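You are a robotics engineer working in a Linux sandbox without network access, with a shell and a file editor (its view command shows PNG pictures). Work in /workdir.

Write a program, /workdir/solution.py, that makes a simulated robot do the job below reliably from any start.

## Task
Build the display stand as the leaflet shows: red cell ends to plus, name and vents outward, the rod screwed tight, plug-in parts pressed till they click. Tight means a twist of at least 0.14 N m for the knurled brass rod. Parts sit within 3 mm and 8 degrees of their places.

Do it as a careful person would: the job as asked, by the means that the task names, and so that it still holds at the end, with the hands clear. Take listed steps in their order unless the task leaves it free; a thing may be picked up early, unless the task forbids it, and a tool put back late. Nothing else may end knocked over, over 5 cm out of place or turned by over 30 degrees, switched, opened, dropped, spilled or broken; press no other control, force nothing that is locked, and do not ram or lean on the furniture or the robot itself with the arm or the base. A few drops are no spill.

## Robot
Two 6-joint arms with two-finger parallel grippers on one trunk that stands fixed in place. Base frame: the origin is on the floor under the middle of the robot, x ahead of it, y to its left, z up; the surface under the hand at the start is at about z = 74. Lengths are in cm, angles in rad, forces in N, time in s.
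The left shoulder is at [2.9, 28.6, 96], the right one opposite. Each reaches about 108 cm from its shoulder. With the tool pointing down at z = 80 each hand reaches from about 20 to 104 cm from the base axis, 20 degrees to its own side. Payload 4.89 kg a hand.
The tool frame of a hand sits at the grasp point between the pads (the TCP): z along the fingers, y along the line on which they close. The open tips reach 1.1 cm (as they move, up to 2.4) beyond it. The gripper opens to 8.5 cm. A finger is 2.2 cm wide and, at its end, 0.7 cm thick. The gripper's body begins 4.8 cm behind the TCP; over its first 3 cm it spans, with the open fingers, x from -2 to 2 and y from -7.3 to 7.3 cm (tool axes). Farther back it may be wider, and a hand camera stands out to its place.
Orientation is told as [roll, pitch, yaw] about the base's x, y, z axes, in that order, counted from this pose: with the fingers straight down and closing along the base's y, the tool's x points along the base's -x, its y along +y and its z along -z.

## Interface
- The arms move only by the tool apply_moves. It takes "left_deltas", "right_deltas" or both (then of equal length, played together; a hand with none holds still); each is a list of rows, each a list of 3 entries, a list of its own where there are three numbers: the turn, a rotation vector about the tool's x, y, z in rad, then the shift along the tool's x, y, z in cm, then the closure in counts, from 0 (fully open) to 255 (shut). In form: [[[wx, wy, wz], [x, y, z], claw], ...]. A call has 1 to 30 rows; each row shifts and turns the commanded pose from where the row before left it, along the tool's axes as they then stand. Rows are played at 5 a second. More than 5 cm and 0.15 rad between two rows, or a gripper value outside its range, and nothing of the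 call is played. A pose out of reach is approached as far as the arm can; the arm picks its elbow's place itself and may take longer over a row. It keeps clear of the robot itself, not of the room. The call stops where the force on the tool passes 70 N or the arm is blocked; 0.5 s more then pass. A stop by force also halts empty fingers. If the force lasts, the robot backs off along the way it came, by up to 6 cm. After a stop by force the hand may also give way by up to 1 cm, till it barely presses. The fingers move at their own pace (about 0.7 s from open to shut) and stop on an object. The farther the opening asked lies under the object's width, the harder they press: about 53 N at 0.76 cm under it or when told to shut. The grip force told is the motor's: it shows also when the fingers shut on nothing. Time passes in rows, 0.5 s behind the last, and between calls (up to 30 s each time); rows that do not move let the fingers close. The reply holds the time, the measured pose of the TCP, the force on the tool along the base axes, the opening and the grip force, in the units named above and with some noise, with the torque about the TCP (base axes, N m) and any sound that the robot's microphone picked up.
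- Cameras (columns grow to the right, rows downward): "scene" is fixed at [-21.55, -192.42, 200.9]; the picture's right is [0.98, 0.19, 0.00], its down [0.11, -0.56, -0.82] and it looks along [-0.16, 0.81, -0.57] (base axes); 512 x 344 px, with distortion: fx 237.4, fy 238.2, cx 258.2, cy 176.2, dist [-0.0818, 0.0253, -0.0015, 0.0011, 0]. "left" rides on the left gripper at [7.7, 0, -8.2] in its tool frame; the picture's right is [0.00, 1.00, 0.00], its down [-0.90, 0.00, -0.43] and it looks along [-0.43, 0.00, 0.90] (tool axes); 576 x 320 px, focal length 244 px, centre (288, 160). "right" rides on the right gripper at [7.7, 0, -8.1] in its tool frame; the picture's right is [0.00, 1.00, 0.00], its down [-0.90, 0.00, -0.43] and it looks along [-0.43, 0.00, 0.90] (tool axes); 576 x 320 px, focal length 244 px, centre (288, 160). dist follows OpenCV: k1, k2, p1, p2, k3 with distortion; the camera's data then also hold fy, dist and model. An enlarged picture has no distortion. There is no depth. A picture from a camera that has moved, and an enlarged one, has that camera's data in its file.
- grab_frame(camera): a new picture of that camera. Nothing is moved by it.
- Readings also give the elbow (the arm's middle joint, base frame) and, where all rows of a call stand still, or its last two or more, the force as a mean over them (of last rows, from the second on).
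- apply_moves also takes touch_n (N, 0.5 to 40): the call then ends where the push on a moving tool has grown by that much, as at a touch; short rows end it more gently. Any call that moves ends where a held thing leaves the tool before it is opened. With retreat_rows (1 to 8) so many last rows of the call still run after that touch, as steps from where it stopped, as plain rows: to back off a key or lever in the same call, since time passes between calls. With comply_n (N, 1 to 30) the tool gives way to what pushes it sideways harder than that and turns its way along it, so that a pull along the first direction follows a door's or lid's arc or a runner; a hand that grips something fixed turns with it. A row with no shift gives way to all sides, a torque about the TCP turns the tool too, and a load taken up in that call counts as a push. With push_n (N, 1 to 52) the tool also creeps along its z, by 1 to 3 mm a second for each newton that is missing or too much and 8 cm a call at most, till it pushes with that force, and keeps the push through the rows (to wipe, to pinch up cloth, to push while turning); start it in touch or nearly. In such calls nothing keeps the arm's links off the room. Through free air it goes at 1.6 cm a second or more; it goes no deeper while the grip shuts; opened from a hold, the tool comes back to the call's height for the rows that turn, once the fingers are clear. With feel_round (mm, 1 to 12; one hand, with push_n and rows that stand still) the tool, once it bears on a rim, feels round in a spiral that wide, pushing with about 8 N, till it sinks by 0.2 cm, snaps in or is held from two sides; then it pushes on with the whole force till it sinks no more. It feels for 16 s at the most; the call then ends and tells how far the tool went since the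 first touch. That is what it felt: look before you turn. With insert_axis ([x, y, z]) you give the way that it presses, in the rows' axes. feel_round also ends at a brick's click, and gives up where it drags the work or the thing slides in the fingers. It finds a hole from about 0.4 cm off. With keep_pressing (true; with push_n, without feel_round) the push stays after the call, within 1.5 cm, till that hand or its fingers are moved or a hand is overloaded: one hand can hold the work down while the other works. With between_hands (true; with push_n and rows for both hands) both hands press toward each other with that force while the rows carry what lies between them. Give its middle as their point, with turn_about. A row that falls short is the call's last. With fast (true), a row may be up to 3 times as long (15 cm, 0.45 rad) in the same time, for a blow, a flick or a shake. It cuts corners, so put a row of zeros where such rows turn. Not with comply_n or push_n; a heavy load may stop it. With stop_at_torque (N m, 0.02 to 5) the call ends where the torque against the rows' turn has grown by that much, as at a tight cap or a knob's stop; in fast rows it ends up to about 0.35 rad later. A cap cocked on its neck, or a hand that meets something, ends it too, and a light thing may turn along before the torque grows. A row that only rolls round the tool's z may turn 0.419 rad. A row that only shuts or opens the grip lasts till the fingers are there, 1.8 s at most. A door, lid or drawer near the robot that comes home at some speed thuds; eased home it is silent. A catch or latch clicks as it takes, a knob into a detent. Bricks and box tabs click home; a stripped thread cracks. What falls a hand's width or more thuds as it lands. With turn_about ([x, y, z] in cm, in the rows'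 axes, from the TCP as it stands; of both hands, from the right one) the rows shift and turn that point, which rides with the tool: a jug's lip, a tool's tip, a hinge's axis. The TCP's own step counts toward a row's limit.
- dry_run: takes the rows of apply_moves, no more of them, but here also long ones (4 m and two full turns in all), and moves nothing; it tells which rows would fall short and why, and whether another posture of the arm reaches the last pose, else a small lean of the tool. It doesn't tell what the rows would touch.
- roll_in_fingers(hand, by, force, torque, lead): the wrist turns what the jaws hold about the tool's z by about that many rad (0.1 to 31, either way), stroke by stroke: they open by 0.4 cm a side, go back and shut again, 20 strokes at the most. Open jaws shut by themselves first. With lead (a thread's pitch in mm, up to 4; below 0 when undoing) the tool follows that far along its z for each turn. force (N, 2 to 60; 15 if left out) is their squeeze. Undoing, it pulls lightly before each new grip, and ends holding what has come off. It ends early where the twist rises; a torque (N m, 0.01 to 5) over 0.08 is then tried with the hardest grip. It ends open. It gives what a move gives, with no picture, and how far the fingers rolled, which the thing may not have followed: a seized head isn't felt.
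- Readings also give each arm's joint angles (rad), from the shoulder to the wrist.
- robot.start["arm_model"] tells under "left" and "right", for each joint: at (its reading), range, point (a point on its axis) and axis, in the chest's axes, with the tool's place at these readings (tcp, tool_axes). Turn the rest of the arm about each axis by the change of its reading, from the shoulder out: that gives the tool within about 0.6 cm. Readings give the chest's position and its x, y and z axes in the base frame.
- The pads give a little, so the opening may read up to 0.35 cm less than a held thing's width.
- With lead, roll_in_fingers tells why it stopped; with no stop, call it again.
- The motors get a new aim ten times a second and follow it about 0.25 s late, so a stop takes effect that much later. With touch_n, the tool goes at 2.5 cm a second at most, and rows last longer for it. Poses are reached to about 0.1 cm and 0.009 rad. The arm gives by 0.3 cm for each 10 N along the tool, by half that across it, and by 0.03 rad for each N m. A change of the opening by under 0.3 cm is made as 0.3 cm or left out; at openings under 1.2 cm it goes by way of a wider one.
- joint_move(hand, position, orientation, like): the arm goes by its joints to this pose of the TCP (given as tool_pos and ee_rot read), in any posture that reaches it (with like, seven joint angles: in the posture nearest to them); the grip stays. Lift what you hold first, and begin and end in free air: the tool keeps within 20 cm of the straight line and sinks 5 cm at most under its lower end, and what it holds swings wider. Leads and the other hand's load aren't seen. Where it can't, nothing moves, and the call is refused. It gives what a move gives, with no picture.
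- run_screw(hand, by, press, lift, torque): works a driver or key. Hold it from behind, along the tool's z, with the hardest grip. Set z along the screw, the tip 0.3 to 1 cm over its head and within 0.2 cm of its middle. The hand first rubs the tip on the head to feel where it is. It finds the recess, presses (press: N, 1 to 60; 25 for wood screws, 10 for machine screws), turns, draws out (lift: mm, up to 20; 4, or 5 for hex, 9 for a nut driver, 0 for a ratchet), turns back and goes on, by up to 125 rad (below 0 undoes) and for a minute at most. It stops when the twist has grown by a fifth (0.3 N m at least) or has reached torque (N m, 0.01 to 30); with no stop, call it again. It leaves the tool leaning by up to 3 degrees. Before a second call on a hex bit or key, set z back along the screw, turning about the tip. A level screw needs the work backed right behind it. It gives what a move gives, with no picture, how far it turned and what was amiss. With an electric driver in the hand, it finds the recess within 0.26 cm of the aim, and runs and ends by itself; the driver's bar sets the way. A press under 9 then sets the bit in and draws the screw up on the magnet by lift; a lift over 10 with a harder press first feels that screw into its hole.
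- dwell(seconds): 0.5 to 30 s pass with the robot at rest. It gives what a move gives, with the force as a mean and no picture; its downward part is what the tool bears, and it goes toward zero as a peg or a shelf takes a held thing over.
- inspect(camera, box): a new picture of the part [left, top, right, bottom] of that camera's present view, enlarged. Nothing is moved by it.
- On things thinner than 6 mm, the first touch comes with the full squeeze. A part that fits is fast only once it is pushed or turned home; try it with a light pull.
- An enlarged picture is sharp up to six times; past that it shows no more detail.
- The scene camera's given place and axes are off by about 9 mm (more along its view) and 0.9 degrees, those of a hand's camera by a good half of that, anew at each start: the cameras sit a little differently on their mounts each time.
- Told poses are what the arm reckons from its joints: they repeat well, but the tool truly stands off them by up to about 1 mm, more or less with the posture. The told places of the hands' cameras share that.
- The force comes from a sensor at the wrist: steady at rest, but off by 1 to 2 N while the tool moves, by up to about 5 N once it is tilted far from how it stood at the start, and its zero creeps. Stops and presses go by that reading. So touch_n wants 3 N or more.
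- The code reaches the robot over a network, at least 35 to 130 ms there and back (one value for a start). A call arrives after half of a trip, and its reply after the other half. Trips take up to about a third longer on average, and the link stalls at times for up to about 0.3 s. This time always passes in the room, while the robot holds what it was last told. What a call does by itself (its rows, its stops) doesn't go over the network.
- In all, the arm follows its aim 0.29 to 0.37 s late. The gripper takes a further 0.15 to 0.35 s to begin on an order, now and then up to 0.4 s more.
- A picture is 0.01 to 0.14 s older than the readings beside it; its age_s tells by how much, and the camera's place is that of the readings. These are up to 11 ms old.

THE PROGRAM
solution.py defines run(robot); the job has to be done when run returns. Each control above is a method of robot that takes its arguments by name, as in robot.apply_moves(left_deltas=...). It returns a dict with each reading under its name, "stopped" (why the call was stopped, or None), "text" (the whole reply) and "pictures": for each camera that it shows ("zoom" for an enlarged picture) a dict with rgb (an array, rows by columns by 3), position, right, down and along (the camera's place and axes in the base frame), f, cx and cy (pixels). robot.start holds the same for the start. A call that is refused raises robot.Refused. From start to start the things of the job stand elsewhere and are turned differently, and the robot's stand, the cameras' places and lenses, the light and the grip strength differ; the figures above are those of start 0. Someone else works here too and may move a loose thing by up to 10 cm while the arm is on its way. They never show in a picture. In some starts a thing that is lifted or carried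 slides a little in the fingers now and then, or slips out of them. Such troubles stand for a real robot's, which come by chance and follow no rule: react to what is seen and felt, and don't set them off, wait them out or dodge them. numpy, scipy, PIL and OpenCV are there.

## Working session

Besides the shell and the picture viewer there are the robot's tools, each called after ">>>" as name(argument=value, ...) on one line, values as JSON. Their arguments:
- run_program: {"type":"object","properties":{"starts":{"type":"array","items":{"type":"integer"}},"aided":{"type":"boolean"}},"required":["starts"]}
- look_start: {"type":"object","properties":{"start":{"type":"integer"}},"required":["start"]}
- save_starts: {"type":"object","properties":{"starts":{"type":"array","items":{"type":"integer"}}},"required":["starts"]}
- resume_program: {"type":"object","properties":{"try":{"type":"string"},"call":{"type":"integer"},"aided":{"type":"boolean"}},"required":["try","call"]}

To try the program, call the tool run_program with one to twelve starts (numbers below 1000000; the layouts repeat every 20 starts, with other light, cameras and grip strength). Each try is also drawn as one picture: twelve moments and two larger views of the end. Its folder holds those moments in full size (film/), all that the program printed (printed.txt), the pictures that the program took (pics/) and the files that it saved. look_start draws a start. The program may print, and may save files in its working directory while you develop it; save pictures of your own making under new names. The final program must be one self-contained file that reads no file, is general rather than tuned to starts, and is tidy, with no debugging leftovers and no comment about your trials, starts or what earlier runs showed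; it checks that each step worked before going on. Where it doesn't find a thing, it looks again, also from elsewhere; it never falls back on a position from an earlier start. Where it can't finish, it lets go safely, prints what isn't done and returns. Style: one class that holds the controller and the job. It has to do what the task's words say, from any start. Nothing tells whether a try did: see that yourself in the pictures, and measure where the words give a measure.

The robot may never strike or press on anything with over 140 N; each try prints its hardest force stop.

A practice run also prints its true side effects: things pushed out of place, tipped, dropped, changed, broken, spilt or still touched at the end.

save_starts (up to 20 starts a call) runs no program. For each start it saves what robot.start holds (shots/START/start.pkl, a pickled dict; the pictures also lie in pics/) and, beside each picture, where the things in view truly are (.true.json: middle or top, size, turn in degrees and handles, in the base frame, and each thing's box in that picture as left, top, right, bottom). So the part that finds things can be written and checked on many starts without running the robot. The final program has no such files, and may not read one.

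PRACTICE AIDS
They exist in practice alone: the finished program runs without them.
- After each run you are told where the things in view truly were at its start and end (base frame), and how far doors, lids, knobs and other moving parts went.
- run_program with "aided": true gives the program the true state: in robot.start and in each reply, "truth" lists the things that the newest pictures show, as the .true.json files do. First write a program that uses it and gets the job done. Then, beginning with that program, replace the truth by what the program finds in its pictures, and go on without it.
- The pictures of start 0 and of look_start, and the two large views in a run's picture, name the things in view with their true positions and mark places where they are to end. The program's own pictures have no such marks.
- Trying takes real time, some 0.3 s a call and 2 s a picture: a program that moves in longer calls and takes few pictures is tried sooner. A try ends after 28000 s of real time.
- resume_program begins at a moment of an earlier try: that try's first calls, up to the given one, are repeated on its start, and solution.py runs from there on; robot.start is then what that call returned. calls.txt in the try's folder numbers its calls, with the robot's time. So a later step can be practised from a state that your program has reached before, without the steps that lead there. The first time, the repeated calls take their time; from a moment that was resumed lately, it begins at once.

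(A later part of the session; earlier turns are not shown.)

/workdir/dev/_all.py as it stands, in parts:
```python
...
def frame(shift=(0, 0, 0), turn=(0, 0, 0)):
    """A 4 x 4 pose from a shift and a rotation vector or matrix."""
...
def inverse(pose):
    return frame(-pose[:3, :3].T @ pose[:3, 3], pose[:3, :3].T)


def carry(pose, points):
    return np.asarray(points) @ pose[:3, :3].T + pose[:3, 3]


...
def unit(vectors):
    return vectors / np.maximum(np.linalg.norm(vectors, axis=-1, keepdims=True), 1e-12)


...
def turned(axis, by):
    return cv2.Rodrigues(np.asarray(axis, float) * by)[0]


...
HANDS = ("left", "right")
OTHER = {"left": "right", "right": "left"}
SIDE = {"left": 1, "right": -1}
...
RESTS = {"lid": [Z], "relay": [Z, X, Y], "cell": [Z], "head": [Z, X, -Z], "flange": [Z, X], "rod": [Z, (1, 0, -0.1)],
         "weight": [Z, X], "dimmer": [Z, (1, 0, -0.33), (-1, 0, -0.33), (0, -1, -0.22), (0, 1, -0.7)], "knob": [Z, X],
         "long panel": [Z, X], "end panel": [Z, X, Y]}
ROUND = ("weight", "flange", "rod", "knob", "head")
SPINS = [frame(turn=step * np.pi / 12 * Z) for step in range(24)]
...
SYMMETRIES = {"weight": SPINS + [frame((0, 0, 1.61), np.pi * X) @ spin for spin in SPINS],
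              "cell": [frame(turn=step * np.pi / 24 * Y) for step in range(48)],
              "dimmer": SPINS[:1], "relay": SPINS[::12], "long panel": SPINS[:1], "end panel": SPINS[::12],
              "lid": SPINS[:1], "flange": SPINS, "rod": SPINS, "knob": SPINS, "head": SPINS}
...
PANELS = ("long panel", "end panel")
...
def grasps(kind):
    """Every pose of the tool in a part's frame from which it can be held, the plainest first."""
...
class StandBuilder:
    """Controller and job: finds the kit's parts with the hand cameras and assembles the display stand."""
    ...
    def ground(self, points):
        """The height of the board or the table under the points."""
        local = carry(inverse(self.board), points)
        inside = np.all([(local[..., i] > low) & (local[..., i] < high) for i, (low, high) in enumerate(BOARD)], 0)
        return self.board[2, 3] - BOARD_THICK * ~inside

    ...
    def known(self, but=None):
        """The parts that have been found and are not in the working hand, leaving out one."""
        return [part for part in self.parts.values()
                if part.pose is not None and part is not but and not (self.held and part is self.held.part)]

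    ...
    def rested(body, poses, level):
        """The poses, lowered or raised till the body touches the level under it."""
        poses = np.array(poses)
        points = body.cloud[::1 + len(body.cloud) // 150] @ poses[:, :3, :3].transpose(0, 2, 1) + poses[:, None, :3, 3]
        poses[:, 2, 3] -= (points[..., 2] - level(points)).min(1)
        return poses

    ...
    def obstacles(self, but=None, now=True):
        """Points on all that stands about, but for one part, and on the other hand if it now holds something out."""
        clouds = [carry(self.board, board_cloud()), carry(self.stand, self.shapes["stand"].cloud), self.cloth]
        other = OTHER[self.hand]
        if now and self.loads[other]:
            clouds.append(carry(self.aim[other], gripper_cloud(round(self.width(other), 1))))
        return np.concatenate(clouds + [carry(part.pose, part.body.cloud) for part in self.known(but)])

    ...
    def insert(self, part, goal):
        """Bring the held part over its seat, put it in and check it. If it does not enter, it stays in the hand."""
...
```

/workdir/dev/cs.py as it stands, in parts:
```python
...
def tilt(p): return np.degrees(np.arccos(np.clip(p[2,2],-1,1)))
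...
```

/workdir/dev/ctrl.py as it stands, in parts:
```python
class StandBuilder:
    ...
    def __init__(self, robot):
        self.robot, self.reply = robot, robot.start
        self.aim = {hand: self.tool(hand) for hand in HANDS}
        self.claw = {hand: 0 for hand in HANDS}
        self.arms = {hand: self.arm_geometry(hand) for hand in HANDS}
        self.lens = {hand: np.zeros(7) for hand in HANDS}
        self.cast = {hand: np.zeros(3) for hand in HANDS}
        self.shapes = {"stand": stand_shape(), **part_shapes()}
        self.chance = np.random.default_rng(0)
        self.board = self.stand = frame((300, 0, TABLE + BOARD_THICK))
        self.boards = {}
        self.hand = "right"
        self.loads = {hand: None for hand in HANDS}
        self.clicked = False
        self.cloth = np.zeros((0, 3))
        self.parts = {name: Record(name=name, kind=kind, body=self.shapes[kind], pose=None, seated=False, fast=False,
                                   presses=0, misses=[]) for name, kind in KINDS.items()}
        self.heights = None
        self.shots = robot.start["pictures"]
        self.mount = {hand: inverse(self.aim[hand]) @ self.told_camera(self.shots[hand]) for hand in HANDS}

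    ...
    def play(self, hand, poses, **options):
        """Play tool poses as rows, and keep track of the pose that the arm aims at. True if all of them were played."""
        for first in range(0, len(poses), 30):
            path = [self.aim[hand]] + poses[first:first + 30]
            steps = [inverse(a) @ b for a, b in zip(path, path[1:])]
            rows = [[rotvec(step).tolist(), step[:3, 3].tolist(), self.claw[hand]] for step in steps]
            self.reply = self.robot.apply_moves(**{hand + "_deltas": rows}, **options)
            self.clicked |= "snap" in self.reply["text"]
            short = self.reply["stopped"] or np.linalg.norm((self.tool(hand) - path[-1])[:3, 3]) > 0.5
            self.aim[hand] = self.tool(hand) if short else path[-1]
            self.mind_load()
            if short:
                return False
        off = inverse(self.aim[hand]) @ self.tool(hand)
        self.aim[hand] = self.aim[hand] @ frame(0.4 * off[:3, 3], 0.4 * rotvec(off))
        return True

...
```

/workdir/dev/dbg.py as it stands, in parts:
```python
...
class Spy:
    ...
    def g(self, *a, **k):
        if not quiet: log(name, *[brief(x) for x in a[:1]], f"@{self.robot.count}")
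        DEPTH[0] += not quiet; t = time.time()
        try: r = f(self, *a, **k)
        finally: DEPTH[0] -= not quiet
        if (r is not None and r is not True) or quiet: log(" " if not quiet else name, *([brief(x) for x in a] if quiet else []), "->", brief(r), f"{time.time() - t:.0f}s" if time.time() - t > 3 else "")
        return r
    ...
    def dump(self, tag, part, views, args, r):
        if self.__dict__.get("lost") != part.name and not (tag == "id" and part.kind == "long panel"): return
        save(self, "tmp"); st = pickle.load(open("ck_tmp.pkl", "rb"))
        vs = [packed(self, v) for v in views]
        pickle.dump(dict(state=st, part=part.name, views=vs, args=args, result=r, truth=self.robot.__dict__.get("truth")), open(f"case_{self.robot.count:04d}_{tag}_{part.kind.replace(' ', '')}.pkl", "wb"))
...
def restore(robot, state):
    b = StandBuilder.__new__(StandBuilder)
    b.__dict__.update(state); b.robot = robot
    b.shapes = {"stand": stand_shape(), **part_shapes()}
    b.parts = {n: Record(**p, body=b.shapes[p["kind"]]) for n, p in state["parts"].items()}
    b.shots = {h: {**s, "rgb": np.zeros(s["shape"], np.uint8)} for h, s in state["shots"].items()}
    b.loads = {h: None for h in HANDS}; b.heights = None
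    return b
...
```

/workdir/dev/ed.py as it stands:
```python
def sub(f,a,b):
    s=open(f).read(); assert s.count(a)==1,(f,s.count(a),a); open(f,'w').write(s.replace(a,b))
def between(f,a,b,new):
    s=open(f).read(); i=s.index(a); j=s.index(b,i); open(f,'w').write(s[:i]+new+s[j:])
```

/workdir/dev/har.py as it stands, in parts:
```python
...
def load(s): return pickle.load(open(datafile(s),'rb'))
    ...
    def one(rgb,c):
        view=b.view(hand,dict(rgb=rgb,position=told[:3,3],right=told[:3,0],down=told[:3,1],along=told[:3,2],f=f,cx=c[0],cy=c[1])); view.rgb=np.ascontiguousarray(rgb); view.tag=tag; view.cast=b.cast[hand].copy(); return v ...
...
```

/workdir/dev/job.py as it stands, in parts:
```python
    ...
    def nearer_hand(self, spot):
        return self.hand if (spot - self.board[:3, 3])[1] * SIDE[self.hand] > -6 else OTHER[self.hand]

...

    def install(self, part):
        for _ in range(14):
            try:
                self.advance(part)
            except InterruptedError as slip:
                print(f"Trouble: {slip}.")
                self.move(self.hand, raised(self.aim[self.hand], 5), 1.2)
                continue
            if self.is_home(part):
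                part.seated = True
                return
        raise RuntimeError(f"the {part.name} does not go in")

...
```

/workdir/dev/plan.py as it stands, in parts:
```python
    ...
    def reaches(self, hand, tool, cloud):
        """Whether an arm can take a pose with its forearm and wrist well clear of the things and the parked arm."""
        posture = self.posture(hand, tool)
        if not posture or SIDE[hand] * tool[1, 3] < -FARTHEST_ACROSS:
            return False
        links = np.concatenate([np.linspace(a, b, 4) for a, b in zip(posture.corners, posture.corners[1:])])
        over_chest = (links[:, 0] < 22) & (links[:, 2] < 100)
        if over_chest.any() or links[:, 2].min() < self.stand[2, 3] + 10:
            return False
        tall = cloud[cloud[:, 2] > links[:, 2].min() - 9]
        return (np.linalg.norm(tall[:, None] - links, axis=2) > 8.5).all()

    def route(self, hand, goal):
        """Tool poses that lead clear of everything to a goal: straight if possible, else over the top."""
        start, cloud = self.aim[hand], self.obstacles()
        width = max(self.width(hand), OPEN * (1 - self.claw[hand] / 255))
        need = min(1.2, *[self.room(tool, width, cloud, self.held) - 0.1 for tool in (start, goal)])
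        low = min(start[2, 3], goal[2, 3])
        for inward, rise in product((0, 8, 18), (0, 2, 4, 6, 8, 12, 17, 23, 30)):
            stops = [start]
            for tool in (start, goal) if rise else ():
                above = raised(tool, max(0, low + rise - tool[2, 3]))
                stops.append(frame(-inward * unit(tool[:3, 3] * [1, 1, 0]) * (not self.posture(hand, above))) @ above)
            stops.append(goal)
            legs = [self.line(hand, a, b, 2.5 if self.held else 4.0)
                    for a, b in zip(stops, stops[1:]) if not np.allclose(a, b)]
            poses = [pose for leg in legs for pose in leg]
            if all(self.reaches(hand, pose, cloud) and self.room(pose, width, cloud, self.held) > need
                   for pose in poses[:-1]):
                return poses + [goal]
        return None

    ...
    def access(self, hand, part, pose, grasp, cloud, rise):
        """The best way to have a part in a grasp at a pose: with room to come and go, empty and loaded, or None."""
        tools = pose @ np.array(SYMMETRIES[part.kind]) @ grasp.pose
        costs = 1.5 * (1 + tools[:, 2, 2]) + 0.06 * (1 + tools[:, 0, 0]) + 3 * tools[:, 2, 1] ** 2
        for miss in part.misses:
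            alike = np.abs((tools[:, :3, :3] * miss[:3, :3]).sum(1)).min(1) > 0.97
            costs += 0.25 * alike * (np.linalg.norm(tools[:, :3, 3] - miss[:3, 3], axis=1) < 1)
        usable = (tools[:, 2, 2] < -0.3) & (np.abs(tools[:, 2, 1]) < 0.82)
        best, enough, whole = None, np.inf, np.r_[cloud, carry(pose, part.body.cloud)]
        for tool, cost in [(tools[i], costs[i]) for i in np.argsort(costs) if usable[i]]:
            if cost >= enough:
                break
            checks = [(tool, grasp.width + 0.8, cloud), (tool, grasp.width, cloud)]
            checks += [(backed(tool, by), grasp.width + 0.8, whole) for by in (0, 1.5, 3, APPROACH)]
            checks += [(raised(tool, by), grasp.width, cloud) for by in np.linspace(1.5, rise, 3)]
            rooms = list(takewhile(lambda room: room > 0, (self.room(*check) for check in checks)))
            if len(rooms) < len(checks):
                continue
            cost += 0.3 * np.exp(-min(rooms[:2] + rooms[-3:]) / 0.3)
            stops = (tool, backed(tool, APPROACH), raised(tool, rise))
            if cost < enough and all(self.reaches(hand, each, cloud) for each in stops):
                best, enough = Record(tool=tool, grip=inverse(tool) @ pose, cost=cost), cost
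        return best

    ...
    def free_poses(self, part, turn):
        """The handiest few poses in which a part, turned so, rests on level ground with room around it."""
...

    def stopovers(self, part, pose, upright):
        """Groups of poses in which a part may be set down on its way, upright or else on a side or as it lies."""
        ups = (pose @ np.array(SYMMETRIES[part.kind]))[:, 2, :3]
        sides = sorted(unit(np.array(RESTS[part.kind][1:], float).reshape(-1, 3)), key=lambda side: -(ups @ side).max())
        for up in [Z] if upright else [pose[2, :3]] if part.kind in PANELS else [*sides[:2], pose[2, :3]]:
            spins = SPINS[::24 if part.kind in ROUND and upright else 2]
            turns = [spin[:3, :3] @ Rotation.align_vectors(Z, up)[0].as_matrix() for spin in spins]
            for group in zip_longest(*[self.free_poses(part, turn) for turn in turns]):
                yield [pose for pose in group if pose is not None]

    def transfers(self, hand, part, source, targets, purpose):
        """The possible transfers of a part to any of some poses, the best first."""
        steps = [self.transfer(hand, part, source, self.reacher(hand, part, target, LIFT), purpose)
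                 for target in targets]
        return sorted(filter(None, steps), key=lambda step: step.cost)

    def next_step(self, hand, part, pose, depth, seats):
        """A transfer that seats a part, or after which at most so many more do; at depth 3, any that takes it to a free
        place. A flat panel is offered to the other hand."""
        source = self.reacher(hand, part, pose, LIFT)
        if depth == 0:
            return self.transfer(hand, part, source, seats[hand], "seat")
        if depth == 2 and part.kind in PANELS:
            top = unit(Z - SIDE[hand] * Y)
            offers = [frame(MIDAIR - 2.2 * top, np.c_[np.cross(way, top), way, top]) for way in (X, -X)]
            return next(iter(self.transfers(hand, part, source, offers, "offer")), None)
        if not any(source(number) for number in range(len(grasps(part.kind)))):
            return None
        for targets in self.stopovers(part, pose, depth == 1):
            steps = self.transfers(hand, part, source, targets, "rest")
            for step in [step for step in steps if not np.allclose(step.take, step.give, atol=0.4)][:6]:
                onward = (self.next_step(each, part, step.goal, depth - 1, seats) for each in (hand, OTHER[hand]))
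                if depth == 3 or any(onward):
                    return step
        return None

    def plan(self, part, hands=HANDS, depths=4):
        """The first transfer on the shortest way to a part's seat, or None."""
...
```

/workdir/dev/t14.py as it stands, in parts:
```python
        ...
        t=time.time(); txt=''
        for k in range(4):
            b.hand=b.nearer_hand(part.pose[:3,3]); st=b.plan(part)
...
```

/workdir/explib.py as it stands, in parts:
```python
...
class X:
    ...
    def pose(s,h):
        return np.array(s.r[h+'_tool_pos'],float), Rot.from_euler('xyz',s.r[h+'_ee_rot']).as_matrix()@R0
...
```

```bash
cd /workdir/dev; cat ed.py; python3 - <<'EOF'
from ed import *
sub('plan.py','''        if over_chest.any() or links[:, 2].min() < self.stand[2, 3] + 10:
''','''        at_shoulder = np.linalg.norm(links - (3, -35 * SIDE[hand], 100), axis=1) < 28
        if over_chest.any() or at_shoulder.any() or links[:, 2].min() < self.stand[2, 3] + 10:
''')
sub('plan.py','''            if cost < enough and all(self.reaches(hand, each, cloud) for each in stops):
''','''            if cost < enough and all(self.reaches(hand, each, cloud) and not self.balked(hand, each) for each in stops):
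''')
sub('plan.py','''    def route(self, hand, goal):
''','''    def balked(self, hand, tool):
        """Whether an arm has already failed to get to a pose much like this one."""
        marks = [(0, 0, 0), (0, 0, -25), (12, 0, -8)]
        return any(np.linalg.norm(carry(tool - goal, marks), axis=1).max() < 7 for goal in self.unreached[hand])

    def route(self, hand, goal):
''')
sub('job.py','''                break
        return False

    def is_parked''','''                break
        self.unreached[self.hand].append(goal)
        return False

    def is_parked''')
sub('job.py','''    def install(self, part):
''','''    def install(self, part):
        self.unreached = {hand: [] for hand in HANDS}
''')
sub('ctrl.py','''        self.clicked = False
        self.cloth''','''        self.unreached = {hand: [] for hand in HANDS}
        self.clicked = False
        self.cloth''')
EOF
sed -i 's/b.loads = {h: None for h in HANDS}; b.heights = None/b.loads = {h: None for h in HANDS}; b.heights = None; b.unreached = {h: [] for h in HANDS}/' cs.py dbg.py
cat har.py | head -20
cat > t41.py <<'EOF'
from cs import *
import time
def chain(b,p,verbose=True):
    out=[]
    for k in range(6):
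        b.hand=b.nearer_hand(p.pose[:3,3]); t=time.time()
        depth=[None]; on=b.next_step
        s=b.plan(p)
        if not s: out.append('NONE %.0fs'%(time.time()-t)); break
        out.append(f"{s.hand[0]} {s.purpose} w{s.width} {180-tilt(s.take):.0f}>{180-tilt(s.give):.0f} {carry(s.goal,p.body.middle)[:2].round().astype(int)} t{tilt(s.goal):.0f} {time.time()-t:.0f}s")
        if s.purpose=='seat': break
        b.hand=s.hand
        e=frame((*rng.normal(0,.15,2),0)); m=frame(carry(s.goal,p.body.middle))
        p.pose=e@m@frame(turn=rng.normal(0,.04)*Z)@inverse(m)@s.goal
    return out
rng=np.random.default_rng(0)
if __name__=='__main__':
  for f in sys.argv[1:]:
    b=restore(pickle.load(open(f,'rb'))); p=b.parts['dimmer']; p.misses=[]
    print(f[-20:],' | '.join(chain(b,p)),flush=True)
EOF
export OMP_NUM_THREADS=1 OPENBLAS_NUM_THREADS=1; python3 t41.py ../runs/029_start127/ck_dimmer_{151,174,197,214}.pkl
```

```text
def sub(f,a,b):
    s=open(f).read(); assert s.count(a)==1,(f,s.count(a),a); open(f,'w').write(s.replace(a,b))
def between(f,a,b,new):
    s=open(f).read(); i=s.index(a); j=s.index(b,i); open(f,'w').write(s[:i]+new+s[j:])
# offline harness: builds the class from the dev sources and feeds it recorded views
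import pickle,sys,time,numpy as np,cv2
from PIL import Image
SRC=['geo.py','models.py','ctrl.py','see.py']
import os
for extra in ('plan.py','job.py'):
    if os.path.exists('/workdir/dev/'+extra): SRC.append(extra)
exec(compile(''.join(open('/workdir/dev/'+f).read() for f in SRC),'/workdir/dev/_all.py','exec')); open('/workdir/dev/_all.py','w').write(''.join(open('/workdir/dev/'+f).read() for f in SRC))
np.set_printoptions(precision=3,suppress=True,linewidth=170)
def datafile(s): return f'/workdir/runs/{"009" if s<8 else "010"}_start{s}/data.pkl'
def load(s): return pickle.load(open(datafile(s),'rb'))
def builder(s):
    st=pickle.load(open(f'/workdir/shots/{s}/start.pkl','rb'))
    return StandBuilder(Record(start=st))
def mk(b,v):
    tag,hand,told,f,c,w,rgb=v
    b.reply={**b.reply,hand+'_width':w}
    def one(rgb,c):
        view=b.view(hand,dict(rgb=rgb,position=told[:3,3],right=told[:3,0],down=told[:3,1],along=told[:3,2],f=f,cx=c[0],cy=c[1])); view.rgb=np.ascontiguousarray(rgb); view.tag=tag; view.cast=b.cast[hand].copy(); return view
    if rgb.shape[1]>600:
27/ck_dimmer_151.pkl l rest w0.88 6>2 [39 11] t108 13s | l rest w1.78 63>45 [39 11] t0 2s | l seat w1.92 0>0 [57  1] t0 1s
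27/ck_dimmer_174.pkl l rest w0.88 17>2 [39  9] t108 12s | l rest w1.78 63>45 [39 11] t0 2s | l seat w1.92 0>0 [57  1] t0 1s
27/ck_dimmer_197.pkl l rest w0.88 2>2 [39  7] t108 13s | l rest w1.78 63>45 [39  9] t0 1s | l seat w1.92 0>0 [57  1] t0 1s
27/ck_dimmer_214.pkl r rest w0.88 2>2 [ 37 -13] t108 46s | r rest w1.78 43>65 [39  5] t0 2s | r seat w1.92 0>0 [57  1] t0 1s
```

```bash
cd /workdir/dev; cat > t42.py <<'EOF'
from t41 import *
import re
cks={}
for f in sorted(glob.glob('/workdir/runs/02*/ck_dimmer_*.pkl'),key=lambda f:-int(re.findall(r'_(\d+).pkl',f)[0])):
    cks[int(re.findall(r'start(\d+)',f)[0])%20]=f
rng=np.random.default_rng(int(sys.argv[1]))
keys=sorted(cks)[int(sys.argv[1])%2::2]
print(sorted(cks))
for rep in range(int(sys.argv[2])):
  for k in keys:
    b=restore(pickle.load(open(cks[k],'rb'))); p=b.parts['dimmer']; p.misses=[]
    i=rng.integers(1,5); up=unit(np.array(RESTS['dimmer'][i],float))
    turn=turned(Z,rng.uniform(0,6.28))@Rotation.align_vectors(Z,up)[0].as_matrix()
    cloud=b.obstacles(p); cloud=cloud[cloud[:,2]>b.board[2,3]+.1]
    m=carry(p.pose,p.body.middle)
    for _ in range(100):
        spot=m+np.r_[rng.uniform(-10,10,2),0]
        if spot[0]>35 and np.linalg.norm((cloud-spot)[:,:2],axis=1).min()>5: break
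    p.pose=b.rested(p.body,[frame(spot-turn@p.body.middle,turn)],b.ground)[0]
    print(k,b.stand[:2,3].round().astype(int),i,spot[:2].round().astype(int),' | '.join(chain(b,p)),flush=True)
EOF
export OMP_NUM_THREADS=1 OPENBLAS_NUM_THREADS=1; (timeout 560 python3 t42.py 0 3 > /tmp/c0.txt 2>&1 &  timeout 560 python3 t42.py 1 3 > /tmp/c1.txt 2>&1; wait); cat /tmp/c0.txt /tmp/c1.txt | sed 's/ rest//g' | cut -c1-230
```

```text
[0, 1, 2, 3, 4, 5, 6, 7, 8, 9, 10, 11, 12, 13, 14, 15, 16, 17, 18, 19]
1 [67  2] 2 [56 43] l w1.78 18>18 [51  6] t108 10s | l w1.78 43>65 [49  4] t0 2s | l seat w1.92 0>0 [67 -4] t0 1s
3 [62 -3] 3 [43 39] l w0.88 2>2 [44  1] t102 8s | l w1.92 47>55 [44 -1] t0 1s | l seat w1.92 0>0 [62 -9] t0 1s
5 [62  2] 2 [42 39] l w0.88 2>2 [42  8] t108 9s | l w1.78 63>45 [44  6] t0 2s | l seat w1.92 0>0 [62 -4] t0 1s
7 [57  7] 2 [38 46] l w0.88 2>2 [37 13] t108 11s | l w1.78 43>65 [39 11] t0 2s | l seat w1.92 0>0 [57  1] t0 1s
Traceback (most recent call last):
  File "/workdir/dev/t42.py", line 15, in <module>
    m=carry(p.pose,p.body.middle)
  File "/workdir/dev/_all.py", line 48, in carry
    return np.asarray(points) @ pose[:3, :3].T + pose[:3, 3]
                                ~~~~^^^^^^^^
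TypeError: 'NoneType' object is not subscriptable
```

```bash
cd /workdir/dev; ls -la /tmp/c0.txt /tmp/c1.txt; cat /tmp/c0.txt | head -3; sed -i 's/    m=carry(p.pose,p.body.middle)/    m=carry(p.pose,p.body.middle) if p.pose is not None else carry(b.board,(-10,30,0))/' t42.py; export OMP_NUM_THREADS=1 OPENBLAS_NUM_THREADS=1; timeout -s INT 100 python3 -u t42.py 0 1 2>&1 | tail -30 | cut -c1-200
```

```text
-rw-r--r-- 1 agent agent   0 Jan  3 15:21 /tmp/c0.txt
-rw-r--r-- 1 agent agent 884 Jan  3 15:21 /tmp/c1.txt
[0, 1, 2, 3, 4, 5, 6, 7, 8, 9, 10, 11, 12, 13, 14, 15, 16, 17, 18, 19]
Traceback (most recent call last):
  File "/workdir/dev/t42.py", line 20, in <module>
    print(k,b.stand[:2,3].round().astype(int),i,spot[:2].round().astype(int),' | '.join(chain(b,p)),flush=True)
                                                                                        ~~~~~^^^^^
  File "/workdir/dev/t41.py", line 8, in chain
    s=b.plan(p)
  File "/workdir/dev/_all.py", line 1255, in plan
    return next(filter(None, steps), None)
  File "/workdir/dev/_all.py", line 1253, in <genexpr>
    steps = (self.next_step(hand, part, part.pose, depth, seats)
             ~~~~~~~~~~~~~~^^^^^^^^^^^^^^^^^^^^^^^^^^^^^^^^^^^^^
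  File "/workdir/dev/_all.py", line 1243, in next_step
    if depth == 3 or any(onward):
                     ~~~^^^^^^^^
  File "/workdir/dev/_all.py", line 1242, in <genexpr>
    onward = (self.next_step(each, part, step.goal, depth - 1, seats) for each in (hand, OTHER[hand]))
              ~~~~~~~~~~~~~~^^^^^^^^^^^^^^^^^^^^^^^^^^^^^^^^^^^^^^^^^
  File "/workdir/dev/_all.py", line 1240, in next_step
    steps = self.transfers(hand, part, source, targets, "rest")
  File "/workdir/dev/_all.py", line 1223, in transfers
    steps = [self.transfer(hand, part, source, self.reacher(hand, part, target, LIFT), purpose)
             ~~~~~~~~~~~~~^^^^^^^^^^^^^^^^^^^^^^^^^^^^^^^^^^^^^^^^^^^^^^^^^^^^^^^^^^^^^^^^^^^^^
  File "/workdir/dev/_all.py", line 1187, in transfer
    if grasp.suits[purpose] and source(number) and target(number):
                                ~~~~~~^^^^^^^^
KeyboardInterrupt
```

```bash
cd /workdir/dev; cat > t43.py <<'EOF'
import t41
from t41 import *
on=StandBuilder.next_step
def ns(self,hand,part,pose,depth,seats):
    t=time.time(); r=on(self,hand,part,pose,depth,seats)
    if depth>=1: print(hand,depth,carry(pose,part.body.middle).round(),pose[2,:3].round(2),bool(r),'%.1f'%(time.time()-t),flush=True)
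    if depth==0 and pose is part.pose: print('seat grasps',hand,[ (n,g.width,round(tilt(g.pose))) for n,g in enumerate(grasps(part.kind)) if g.suits['seat'] and seats[hand](n)][:10], self.stand[:3,3],[(q.name,q.seated,q.pose[:3,3].round()) for q in self.known()][:5])
    return r
StandBuilder.next_step=ns
exec(open('t42.py').read())
EOF
export OMP_NUM_THREADS=1 OPENBLAS_NUM_THREADS=1; timeout 60 python3 -u t43.py 0 1 2>&1 | head -30 | cut -c1-500
```

```text
[0, 1, 2, 3, 4, 5, 6, 7, 8, 9, 10, 11, 12, 13, 14, 15, 16, 17, 18, 19]
seat grasps left [(0, 1.92, 180), (1, 1.92, 180), (8, 1.92, 175), (9, 1.92, 175), (10, 1.92, 175), (11, 1.92, 175), (24, 1.92, 170), (25, 1.92, 170), (26, 1.92, 170), (27, 1.92, 170)] [72.034 -3.007 74.872] [('weight', True, array([72., -3., 76.])), ('front cell', True, array([70.,  3., 77.])), ('back cell', True, array([74.,  3., 77.])), ('dimmer', False, array([45., 12., 76.])), ('relay', False, array([90., 35., 75.]))]
seat grasps right [(0, 1.92, 180), (1, 1.92, 180), (8, 1.92, 175), (9, 1.92, 175), (10, 1.92, 175), (11, 1.92, 175), (24, 1.92, 170), (25, 1.92, 170), (26, 1.92, 170), (27, 1.92, 170)] [72.034 -3.007 74.872] [('weight', True, array([72., -3., 76.])), ('front cell', True, array([70.,  3., 77.])), ('back cell', True, array([74.,  3., 77.])), ('dimmer', False, array([45., 12., 76.])), ('relay', False, array([90., 35., 75.]))]
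left 1 [47. 13. 75.] [ 0.    0.82 -0.57] False 0.9
right 1 [47. 13. 75.] [ 0.    0.82 -0.57] False 0.8
left 1 [54.  1. 75.] [-0.    0.82 -0.57] False 0.9
right 1 [54.  1. 75.] [-0.    0.82 -0.57] False 0.9
left 1 [54.  1. 75.] [-0.    0.82 -0.57] False 0.9
right 1 [54.  1. 75.] [-0.    0.82 -0.57] False 0.9
left 1 [54.  1. 75.] [-0.    0.82 -0.57] False 0.8
right 1 [54.  1. 75.] [-0.    0.82 -0.57] False 0.8
left 1 [54.  1. 75.] [-0.    0.82 -0.57] False 0.9
right 1 [54.  1. 75.] [-0.    0.82 -0.57] False 0.9
left 1 [54.  1. 75.] [-0.    0.82 -0.57] False 0.9
right 1 [54.  1. 75.] [-0.    0.82 -0.57] False 0.9
left 1 [54.  1. 75.] [-0.    0.82 -0.57] False 0.8
right 1 [54.  1. 75.] [-0.    0.82 -0.57] False 0.9
left 1 [48.  9. 75.] [-0.    0.82 -0.57] False 0.8
right 1 [48.  9. 75.] [-0.    0.82 -0.57] False 0.8
left 1 [48.  9. 75.] [-0.    0.82 -0.57] False 0.8
right 1 [48.  9. 75.] [-0.    0.82 -0.57] False 0.8
left 1 [48.  9. 75.] [-0.    0.82 -0.57] False 0.8
right 1 [48.  9. 75.] [-0.    0.82 -0.57] False 0.8
left 1 [50.  7. 75.] [-0.    0.82 -0.57] False 0.8
right 1 [50.  7. 75.] [-0.    0.82 -0.57] False 0.9
left 1 [50.  7. 75.] [-0.    0.82 -0.57] False 0.9
right 1 [50.  7. 75.] [-0.    0.82 -0.57] False 0.8
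left 1 [48.  9. 75.] [-0.    0.82 -0.57] False 0.9
right 1 [48.  9. 75.] [-0.    0.82 -0.57] False 0.9
left 1 [54. -9. 75.] [-0.    0.82 -0.57] False 0.9
```

```bash
cd /workdir/dev; grep -n -A12 "def rested" see.py; python3 - <<'EOF'
from ed import *
between('plan.py','    def stopovers(','    def transfers(','''    def stopovers(self, part, pose, depth):
        """Groups of poses in which a part may be set down on its way: upright at depth 1, else on a side or as it lies.
        At depth 3, the dimmer may also be put on an edge from which it sinks upright."""
        ups = (pose @ np.array(SYMMETRIES[part.kind]))[:, 2, :3]
        sides = sorted(unit(np.array(RESTS[part.kind][1:], float).reshape(-1, 3)), key=lambda side: -(ups @ side).max())
        sides = [side for side in sides[:2] if part.kind not in PANELS]
        sides += [ups[0]] * all(side @ ups[0] < 0.995 for side in sides)
        edges = [unit(Z + 0.5 * unit(ups[0] * [1, 1, 0]))] * (depth == 3 and part.kind == "dimmer" and ups[0, 2] < 0.5)
        for up in [Z] if depth == 1 else edges + sides:
            spins = SPINS[::24 if part.kind in ROUND and depth == 1 else 2]
            turns = [spin[:3, :3] @ Rotation.align_vectors(Z, up)[0].as_matrix() for spin in spins]
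            for group in zip_longest(*[self.free_poses(part, turn) for turn in turns]):
                yield [pose for pose in group if pose is not None]

''')
sub('plan.py','self.stopovers(part, pose, depth == 1)','self.stopovers(part, pose, depth)')
EOF
sed -i 's/\* (depth == 3 and part.kind == "dimmer" and ups\[0, 2\] < 0.5)/if depth == 3 and part.kind == "dimmer" and ups[0, 2] < 0.5 else []/' plan.py
python3 - <<'EOF'
from ed import *
sub('plan.py','''        edges = [unit(Z + 0.5 * unit(ups[0] * [1, 1, 0]))] if depth == 3 and part.kind == "dimmer" and ups[0, 2] < 0.5 else []
        for up in [Z] if depth == 1 else edges + sides:
''','''        if depth == 3 and part.kind == "dimmer" and pose[2, 2] < 0.5:
            sides.insert(0, unit(Z + 0.5 * unit(ups[0] * [1, 1, 0])))
        for up in [Z] if depth == 1 else sides:
''')
EOF
export OMP_NUM_THREADS=1 OPENBLAS_NUM_THREADS=1; (timeout 570 python3 -u t42.py 0 3 > /tmp/c0.txt 2>&1 &  timeout 570 python3 -u t42.py 1 3 > /tmp/c1.txt 2>&1; wait); cat /tmp/c0.txt /tmp/c1.txt | sed 's/ rest//g; s/ seat .*/ SEAT/' | cut -c1-230
```

```text
42:    def rested(body, poses, level):
43-        """The poses, lowered or raised till the body touches the level under it."""
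44-        poses = np.array(poses)
45-        points = body.cloud[::1 + len(body.cloud) // 150] @ poses[:, :3, :3].transpose(0, 2, 1) + poses[:, None, :3, 3]
46-        poses[:, 2, 3] -= (points[..., 2] - level(points)).min(1)
47-        return poses
48-
49-    def search(self, body, views, seeds, shift, turn, resting=False, rounds=10, keep=10, axes=np.eye(3)):
50-        """Climb from the best seeds to poses whose colours fit the views. Gives poses and merits, best first."""
51-        def merit(poses):
52-            total = sum(evidence(body, poses, view)[0] for view in views) / len(views)
53-            middles = poses[:, :3] @ np.r_[body.middle, 1]
54-            return total / body.shown.sum(1).mean() - resting * 0.1 * (middles[:, 2] - self.stand[2, 3]) / body.radius
[0, 1, 2, 3, 4, 5, 6, 7, 8, 9, 10, 11, 12, 13, 14, 15, 16, 17, 18, 19]
0 [72 -3] 4 [47 13] l w1.92 65>33 [56 -1] t27 104s | l SEAT
2 [67 -3] 3 [54 36] l w1.92 57>45 [49  1] t0 1s | l SEAT
4 [62 -8] 3 [44 35] l w1.92 57>45 [44 -4] t0 1s | l SEAT
6 [72  2] 1 [57 34] l w0.88 2>2 [56  6] t108 9s | l w1.78 43>65 [54  6] t0 2s | l SEAT
8 [72 -3] 2 [59 35] l w1.78 18>18 [56  1] t108 8s | l w1.78 43>65 [54 -1] t0 2s | l SEAT
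10 [67 -3] 1 [47 36] l w1.78 63>45 [49  1] t0 2s | l SEAT
12 [72 -3] 4 [56 34] l w0.88 35>63 [54  1] t27 59s | l SEAT
14 [67 -3] 4 [46 32] l w1.92 65>33 [51  1] t27 59s | l SEAT
16 [77 -3] 4 [50 20] l w1.92 65>33 [61 -1] t27 111s | l SEAT
18 [57  2] 3 [40 33] l w1.92 47>55 [39  6] t0 1s | l SEAT
0 [72 -3] 2 [53 20] l w1.78 48>60 [54  1] t0 2s | l SEAT
2 [67 -3] 2 [58 31] l w0.88 2>2 [51  1] t108 12s | l w1.78 43>65 [49 -1] t0 2s | l SEAT
4 [62 -8] 1 [47 21] l w1.78 48>60 [44 -4] t0 2s | l SEAT
6 [72  2] 1 [52 34] l w1.78 43>65 [54  6] t0 1s | l SEAT
[0, 1, 2, 3, 4, 5, 6, 7, 8, 9, 10, 11, 12, 13, 14, 15, 16, 17, 18, 19]
1 [67  2] 2 [56 43] l w1.78 18>18 [51  6] t108 9s | l w1.78 43>65 [49  4] t0 2s | l SEAT
3 [62 -3] 3 [43 39] l w0.88 2>2 [44  1] t102 7s | l w1.92 47>55 [44 -1] t0 1s | l SEAT
5 [62  2] 2 [42 39] l w0.88 2>2 [42  8] t108 9s | l w1.78 63>45 [44  6] t0 2s | l SEAT
7 [57  7] 2 [38 46] l w0.88 2>2 [37 13] t108 10s | l w1.78 43>65 [39 11] t0 2s | l SEAT
9 [77 -8] 1 [60 20] l w0.88 2>2 [59 -4] t108 10s | l w1.78 43>65 [59 -6] t0 1s | l SEAT
11 [62 -8] 2 [40 27] l w1.78 63>45 [44 -4] t0 2s | l SEAT
13 [62  2] 1 [55 45] l w1.78 43>65 [44  6] t0 1s | l SEAT
15 [62 -8] 2 [46 31] l w0.88 2>2 [42  6] t108 18s | l w1.78 43>65 [44 -4] t0 2s | l SEAT
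17 [62 -8] 2 [45 29] l w1.78 48>60 [44 -4] t0 2s | l SEAT
19 [ 77 -13] 3 [55  1] r w1.92 57>45 [59 -9] t0 2s | r SEAT
1 [67  2] 3 [54 37] l w1.92 62>40 [49  6] t0 2s | l SEAT
3 [62 -3] 3 [47 28] l w1.92 57>45 [44  1] t0 1s | l SEAT
5 [62  2] 2 [52 39] l w0.88 2>2 [42  8] t108 10s | r w1.78 43>65 [44  4] t0 2s | r SEAT
7 [57  7] 4 [48 44] l w0.88 45>53 [39 11] t27 48s | l SEAT
9 [77 -8] 4 [59 29] l w1.92 65>33 [61 -4] t27 109s | l SEAT
```

```bash
cd /workdir/dev; python3 - <<'EOF'
from ed import *
sub('t42.py',"    print(k,b.stand","    n+=1\n    if n<=int(sys.argv[3]): continue\n    print('case',n,i,spot.round(),flush=True)\n    print(k,b.stand")
sub('t42.py',"print(sorted(cks))","n=0")
sub('t41.py',"for k in range(6):","for k in range(4):")
EOF
export OMP_NUM_THREADS=1 OPENBLAS_NUM_THREADS=1; (timeout 1500 python3 -u t42.py 0 4 14 > /tmp/c0.txt 2>&1 &  timeout 1500 python3 -u t42.py 1 4 15 > /tmp/c1.txt 2>&1; wait); cat /tmp/c0.txt /tmp/c1.txt | grep -v case | sed 's/ rest//g; s/ seat .*/ SEAT/' | cut -c1-230; tail -qn1 /tmp/c[01].txt
```

```text
Still running in the background as job /tmp/bash_jobs.1000/ea0a80521396 (pid 6309).
```

```bash
sleep 330; cat /tmp/c0.txt /tmp/c1.txt | grep -v case | sed 's/ rest//g; s/ seat .*/ SEAT/' | awk '!/SEAT/ || /[0-9][0-9][0-9]s/' | cut -c1-230; grep -c SEAT /tmp/c[01].txt; tail -qn1 /tmp/c[01].txt
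```

```text
8 [72 -3] 4 [57 28] l w0.88 5>5 [54  1] t125 104s | l w0.88 45>53 [56 -1] t27 108s | l SEAT
10 [67 -3] 4 [50 25] l w0.88 35>63 [47  3] t27 106s | l SEAT
14 [67 -3] 4 [50 26] l w1.92 65>33 [51  1] t27 111s | l SEAT
16 [77 -3] 4 [45  7] l w0.88 45>53 [57 -1] t27 110s | l SEAT
18 [57  2] 4 [37 24] l w0.88 5>5 [39  6] t125 91s | l w0.88 5>5 [39  4] t125 88s | l w0.88 5>5 [37  2] t125 88s | l w0.88 5>5 [39  2] t125 86s
0 [72 -3] 4 [57 29] l w1.92 65>33 [56  1] t27 100s | l SEAT
6 [72  2] 4 [68 34] l w0.88 45>53 [56  4] t27 103s | l SEAT
8 [72 -3] 4 [53 24] l w1.92 65>33 [56  1] t27 107s | l SEAT
11 [62 -8] 4 [40 12] l w0.88 5>5 [44 -4] t125 101s | l w0.88 5>5 [44 -6] t125 98s | l w0.88 5>5 [42 -6] t125 99s | l w0.88 5>5 [44 -8] t125 99s
13 [62  2] 4 [40 39] l w0.88 5>5 [44  6] t125 48s | l w0.88 5>5 [44  4] t125 98s | l w0.88 5>5 [42  2] t125 101s | l w0.88 5>5 [44  2] t125 96s
3 [62 -3] 4 [49 36] NONE 1s
9 [77 -8] 4 [69 29] l w0.88 45>53 [57 -2] t27 102s | l SEAT
19 [ 77 -13] 4 [55 14] l w0.88 45>53 [57 -7] t27 104s | l SEAT
/tmp/c0.txt:0
/tmp/c1.txt:0
case 36 4 [44. 31. 75.]
case 36 4 [45. 18. 75.]
```

```bash
cd /workdir/dev; python3 - <<'EOF'
from ed import *
between('plan.py','    def stopovers(','    def transfers(','''    def stopovers(self, part, pose, upright):
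        """Groups of poses in which a part may be set down on its way, upright or else on a side or as it lies.
        A dimmer that lies far over is put on an edge from which it sinks upright."""
        ups = (pose @ np.array(SYMMETRIES[part.kind]))[:, 2, :3]
        sides = sorted(unit(np.array(RESTS[part.kind][1:], float).reshape(-1, 3)), key=lambda side: -(ups @ side).max())
        sides = [] if part.kind in PANELS else sides[:2]
        if all(side @ ups[0] < 0.995 for side in sides):
            sides.append(ups[0])
        lean = 0.5 * unit(ups[0] * [1, 1, 0]) * (part.kind == "dimmer" and pose[2, 2] < -0.45)
        for up in [unit(Z + lean)] if upright else sides:
            spins = SPINS[::24 if part.kind in ROUND and upright else 2]
            turns = [spin[:3, :3] @ Rotation.align_vectors(Z, up)[0].as_matrix() for spin in spins]
            for group in zip_longest(*[self.free_poses(part, turn) for turn in turns]):
                yield [pose for pose in group if pose is not None]

''')
sub('plan.py','self.stopovers(part, pose, depth)','self.stopovers(part, pose, depth == 1)')
sub('plan.py','''            for step in [step for step in steps if not np.allclose(step.take, step.give, atol=0.4)][:6]:
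                onward = (self.next_step(each, part, step.goal, depth - 1, seats) for each in (hand, OTHER[hand]))
                if depth == 3 or any(onward):
                    return step
''','''            steps = [step for step in steps if not np.allclose(step.take, step.give, atol=0.4)][:6]
            if steps and depth == 3:
                return steps[self.chance.integers(len(steps))]
            for step in steps:
                if any(self.next_step(each, part, step.goal, depth - 1, seats) for each in (hand, OTHER[hand])):
                    return step
''')
EOF
export OMP_NUM_THREADS=1 OPENBLAS_NUM_THREADS=1; (timeout 570 python3 -u t42.py 0 6 0 > /tmp/c0.txt 2>&1 &  timeout 570 python3 -u t42.py 1 6 0 > /tmp/c1.txt 2>&1; wait); cat /tmp/c0.txt /tmp/c1.txt | grep -v case | sed 's/ rest//g; s/ seat .*/ SEAT/' | awk '!/SEAT/ || /[3-9][0-9]s/|| /[0-9][0-9][0-9]s/' | cut -c1-230; grep -c seat /tmp/c[01].txt; tail -qn1 /tmp/c[01].txt
```

```text
2 [67 -3] 2 [69 36] NONE 1s
3 [62 -3] 4 [49 36] NONE 1s
/tmp/c0.txt:59
/tmp/c1.txt:59
18 [57  2] 1 [41 21] l rest w0.88 41>70 [39  6] t0 3s | l seat w1.92 0>0 [57 -4] t0 1s
19 [ 77 -13] 3 [49 13] l rest w1.92 47>55 [59 -9] t0 2s | l seat w1.92 10>10 [ 77 -19] t0 1s
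```

```bash
cd /workdir/dev; cat > t44.py <<'EOF'
from t41 import *
import re
rng=np.random.default_rng(int(sys.argv[1]))
for rep in range(1000):
  for name in sys.argv[2].split(','):
    fs=sorted(glob.glob(f'/workdir/runs/02[125]*/ck_{name}_*.pkl')); f=fs[rng.integers(len(fs))]
    b=restore(pickle.load(open(f,'rb'))); p=b.parts[name.replace('_',' ')]; p.misses=[]
    if p.pose is None: continue
    i=rng.integers(len(RESTS[p.kind])); up=unit(np.array(RESTS[p.kind][i],float))
    turn=turned(Z,rng.uniform(0,6.28))@Rotation.align_vectors(Z,up)[0].as_matrix()
    cloud=b.obstacles(p); cloud=cloud[cloud[:,2]>b.board[2,3]+.1]
    m=carry(p.pose,p.body.middle); tree=cKDTree(cloud[:,:2])
    for _ in range(300):
        a=rng.random()**2
        spot=m*(1-a)+a*b.stand[:3,3]+np.r_[rng.uniform(-12,12,2),0]
        p.pose=b.rested(p.body,[frame(spot-turn@p.body.middle,turn)],b.ground)[0]
        own=carry(p.pose,p.body.cloud)
        if spot[0]>32 and tree.query(own[:,:2])[0].min()>0.6 and np.ptp(b.ground(own))==0 and spot[0]<b.board[0,3]+18: break
    else: continue
    print('case',name,flush=True)
    try: r=chain(b,p)
    except RuntimeError as e: r=[str(e)]
    print(f[14:-4],b.stand[:2,3].round().astype(int),i,(spot-b.stand[:3,3])[:2].round().astype(int),' | '.join(r),flush=True)
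EOF
export OMP_NUM_THREADS=1 OPENBLAS_NUM_THREADS=1; (timeout 570 python3 -W ignore -u t44.py 0 weight,front_cell,relay,flange,rod > /tmp/c0.txt 2>&1 &  timeout 570 python3 -W ignore -u t44.py 1 knob,head,rod,lid > /tmp/c1.txt 2>&1; wait); cat /tmp/c0.txt /tmp/c1.txt | grep -v ^case | sed 's/ rest//g; s/ seat .*/ SEAT/' | awk '!/SEAT/ || /[3-9][0-9]s/|| /[0-9][0-9][0-9]s/' | cut -c1-260 | head -50; grep -c seat /tmp/c[01].txt; tail -qn1 /tmp/c[01].txt
```

```text
021_start107/ck_weight_46 [57  7] 1 [ 9 -9] NONE 9s
025_start44/ck_knob_545 [62 -8] 1 [-18 -25] r w2.34 0>0 [ 46 -12] t90 16s | r w2.34 0>0 [ 46 -10] t90 22s | r w2.34 0>0 [ 46 -18] t90 35s | r w2.34 0>0 [ 46 -12] t90 16s
025_start41/ck_head_598 [67  2] 2 [  6 -28] r w2.4 30>60 [51  0] t90 177s | r w2.4 42>50 [51  2] t0 2s | r SEAT
/tmp/c0.txt:17
/tmp/c1.txt:31
case flange
case head
```

```bash
cd /workdir/dev; python3 - <<'EOF'
from ed import *
sub('t44.py',"    print('case',name,flush=True)\n","    n+=1\n    if len(sys.argv)>3 and str(n) not in sys.argv[3].split(','): continue\n    print('case',n,name,f[14:-4],b.stand[:2,3].round(),i,spot.round(),flush=True); pickle.dump((f,p.name,p.pose),open(f'/tmp/k_{sys.argv[1]}_{n}.pkl','wb'))\n    if len(sys.argv)>3: continue\n")
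sub('t44.py',"for rep in range(1000):","n=0\nfor rep in range(1000 if len(sys.argv)<4 else 12):")
EOF
grep -c ^case /tmp/c0.txt /tmp/c1.txt; grep -v ^case /tmp/c1.txt | grep -n -e ck_knob_545 -e ck_head_598 | cut -c1-50;  grep -v ^case /tmp/c0.txt | grep -n NONE | cut -c1-50; grep -v ^case /tmp/c[01].txt | grep -e knob -e head -e flange | grep '\] 1 \[' | sed 's/ rest//g; s/ seat .*/ SEAT/' | cut -c24-200
```

```text
/tmp/c0.txt:19
/tmp/c1.txt:33
17:025_start44/ck_knob_545 [62 -8] 1 [-18 -25] r r
21:025_start41/ck_head_598 [67  2] 2 [  6 -28] r r
11:021_start107/ck_weight_46 [57  7] 1 [ 9 -9] NON
5/ck_knob_535 [62  2] 1 [  3 -27] r w2.34 50>40 [46  0] t0 6s | r SEAT
/ck_head_588 [62 -3] 1 [  1 -18] r w2.4 0>0 [46 -5] t90 16s | r w2.4 42>50 [46 -5] t0 3s | r SEAT
7/ck_knob_577 [57  7] 1 [-19 -10] r w2.34 0>0 [41  3] t90 21s | r w2.34 55>35 [41  5] t0 6s | r SEAT
/ck_head_532 [62  2] 1 [ 10 -12] r w2.4 0>0 [46  0] t90 12s | r w2.4 40>50 [46  0] t0 2s | r SEAT
/ck_knob_524 [62 -8] 1 [-15 -26] r w2.34 0>0 [ 46 -22] t90 24s | r w2.34 45>45 [ 46 -12] t0 6s | r SEAT
/ck_knob_545 [62 -8] 1 [-18 -25] r w2.34 0>0 [ 46 -12] t90 16s | r w2.34 0>0 [ 46 -10] t90 22s | r w2.34 0>0 [ 46 -18] t90 35s | r w2.34 0>0 [ 46 -12] t90 16s
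5/ck_head_595 [62  2] 1 [  4 -29] r w2.4 42>50 [46  0] t0 2s | r SEAT
/ck_knob_493 [67 -3] 1 [-12   4] r w2.34 50>40 [51 -1] t0 6s | r SEAT
5/ck_knob_513 [62 -8] 1 [10  6] l w2.34 0>0 [46 -8] t90 21s | l w2.34 50>40 [46 -8] t0 5s | l SEAT
2/ck_head_447 [67 -3] 1 [ -1 -24] r w2.4 60>30 [51 -5] t0 3s | r SEAT
2/ck_knob_411 [67 -3] 1 [-18 -10] r w2.34 50>40 [51 -7] t0 6s | r SEAT
```

```bash
cd /workdir/dev; export OMP_NUM_THREADS=1 OPENBLAS_NUM_THREADS=1; python3 -W ignore t44.py 0 weight,front_cell,relay,flange,rod 11,19; python3 -W ignore t44.py 1 knob,head,rod,lid 17,21,33
cat > t45.py <<'EOF'
from t41 import *
on=StandBuilder.next_step
def ns(self,hand,part,pose,depth,seats):
    t=time.time(); r=on(self,hand,part,pose,depth,seats)
    if depth>=1 and V: print(hand[0],depth,carry(pose,part.body.middle)[:2].round(),'z',pose[:3,2].round(1),bool(r),'%.1f'%(time.time()-t),end='; ',flush=True)
    return r
StandBuilder.next_step=ns
V=sys.argv[1]=='v'
for k in sys.argv[2:]:
    f,name,pose=pickle.load(open(f'/tmp/k_{k}.pkl','rb')); b=restore(pickle.load(open(f,'rb'))); p=b.parts[name]; p.misses=[]; p.pose=pose
    print('\n',k,name,' | '.join(chain(b,p)),flush=True)
EOF
timeout 45 python3 t45.py v 1_17 | cut -c1-1800 & timeout 45 python3 t45.py v 0_19 > /tmp/o.txt; wait; echo; cut -c1-1500 /tmp/o.txt
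```

```text
case 11 weight 021_start107/ck_weight_46 [57.  7.] 1 [66. -2. 75.]
case 19 flange 021_start100/ck_flange_380 [72. -3.] 1 [ 80. -28.  75.]
case 17 knob 025_start44/ck_knob_545 [62. -8.] 1 [ 45. -33.  75.]
case 21 head 025_start41/ck_head_598 [67.  2.] 2 [ 73. -26.  75.]
case 33 head 022_start106/ck_head_494 [72.  2.] 2 [ 62. -15.  76.]
r 1 [ 45. -33.] z [-0.9 -0.5  0. ] False 0.9; l 1 [ 45. -33.] z [-0.9 -0.5  0. ] False 1.1; r 1 [ 46. -12.] z [-1. -0.  0.] False 1.1; l 1 [ 46. -12.] z [-1. -0.  0.] False 1.1; r 1 [ 46. -12.] z [-0.9  0.5  0. ] False 1.0; l 1 [ 46. -12.] z [-0.9  0.5  0. ] True 5.6; r 2 [ 45. -33.] z [-0.9 -0.5  0. ] True 14.2; r 1 [ 46. -12.] z [-0.9  0.5  0. ] False 1.1; l 1 [ 46. -12.] z [-0.9  0.5  0. ] False 1.3; r 1 [ 46. -10.] z [-1.  0.  0.] False 1.1; l 1 [ 46. -10.] z [-1.  0.  0.] False 1.2; r 1 [ 46. -10.] z [-0.9  0.5  0. ] False 1.1; l 1 [ 46. -10.] z [-0.9  0.5  0. ] False 1.3; r 1 [ 46. -10.] z [-0.9 -0.5  0. ] False 1.4; l 1 [ 46. -10.] z [-0.9 -0.5  0. ] False 1.3; r 1 [ 46. -10.] z [ 1. -0.  0.] False 0.9; l 1 [ 46. -10.] z [ 1. -0.  0.] False 0.9; r 1 [ 46. -10.] z [-0. -1.  0.] True 5.7; r 2 [ 46. -12.] z [-0.9  0.5  0. ] True 21.3; 

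r 1 [ 80. -28.] z [-0.6 -0.8  0. ] False 1.3; l 1 [ 80. -28.] z [-0.6 -0.8  0. ] False 2.0; r 1 [56. -5.] z [-1.  0.  0.] False 1.2; l 1 [56. -5.] z [-1.  0.  0.] False 1.2; r 1 [56. -5.] z [ 1. -0.  0.] False 0.9; l 1 [56. -5.] z [ 1. -0.  0.] False 0.9; r 1 [56. -5.] z [-0.9  0.5  0. ] False 1.2; l 1 [56. -5.] z [-0.9  0.5  0. ] False 1.6; r 1 [56. -5.] z [-0.9 -0.5  0. ] False 1.7; l 1 [56. -5.] z [-0.9 -0.5  0. ] False 1.2; r 1 [56. -5.] z [-0.5  0.9  0. ] False 1.4; l 1 [56. -5.] z [-0.5  0.9  0. ] False 1.3; r 1 [56. -5.] z [-0.5 -0.9  0. ] False 1.3; l 1 [56. -5.] z [-0.5 -0.9  0. ] False 1.4; r 1 [ 56. -15.] z [-1.  0.  0.] False 1.2; l 1 [ 56. -15.] z [-1.  0.  0.] False 1.2; r 1 [ 76. -23.] z [-0.5 -0.9  0. ] False 1.4; l 1 [ 76. -23.] z [-0.5 -0.9  0. ] False 2.2; r 1 [ 76. -23.] z [-0. -1.  0.] False 1.5; 
```

```bash
cd /workdir/dev; python3 - <<'EOF'
from ed import *
between('plan.py','    def stopovers(','    def transfers(','''    def stopovers(self, part, pose, upright):
        """Groups of poses in which a part may be set down on its way: upright, if need be on an edge from which it
        sinks upright; or else on a side or as it lies."""
        ups = (pose @ np.array(SYMMETRIES[part.kind]))[:, 2, :3]
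        now = ups[ups[:, 2].argmax()]
        sides = sorted(unit(np.array(RESTS[part.kind][1:], float).reshape(-1, 3)), key=lambda side: -(ups @ side).max())
        sides = [] if part.kind in PANELS else sides[:2]
        if all((ups @ side).max() < 0.985 for side in sides):
            sides.append(ups[0])
        edges = [unit(Z + 0.5 * unit(now * [1, 1, 0]))] if now[2] < 0.5 and part.kind not in (*PANELS, "rod") else []
        for up in [Z, *edges] if upright else sides:
            spins = SPINS[::24 if part.kind in ROUND and up is Z else 2]
            turns = [spin[:3, :3] @ Rotation.align_vectors(Z, up)[0].as_matrix() for spin in spins]
            for group in zip_longest(*[self.free_poses(part, turn) for turn in turns]):
                yield [pose for pose in group if pose is not None]

''')
EOF
export OMP_NUM_THREADS=1 OPENBLAS_NUM_THREADS=1; timeout 500 python3 t45.py q 1_17 1_21 0_11 > /tmp/o1.txt & timeout 500 python3 t45.py q 0_19 1_33 > /tmp/o.txt; wait; grep -v '^$' /tmp/o.txt /tmp/o1.txt
```

```text
/tmp/o.txt: 0_19 flange r rest w3.4 40>23 [56 -5] t27 11s | r seat w3.4 27>0 [72 -3] t0 3s
/tmp/o.txt: 1_33 head r rest w2.4 30>60 [56  0] t90 187s | r rest w2.4 42>50 [56  2] t0 2s | r seat w2.4 0>0 [72  2] t0 1s
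/tmp/o1.txt: 1_17 knob r rest w2.34 20>43 [ 46 -12] t27 7s | r seat w2.34 22>5 [ 62 -13] t0 4s
/tmp/o1.txt: 1_21 head r rest w2.4 30>60 [51  0] t90 202s | r rest w2.4 42>50 [51  2] t0 2s | r seat w2.4 0>0 [67  2] t0 1s
/tmp/o1.txt: 0_11 weight NONE 9s
```

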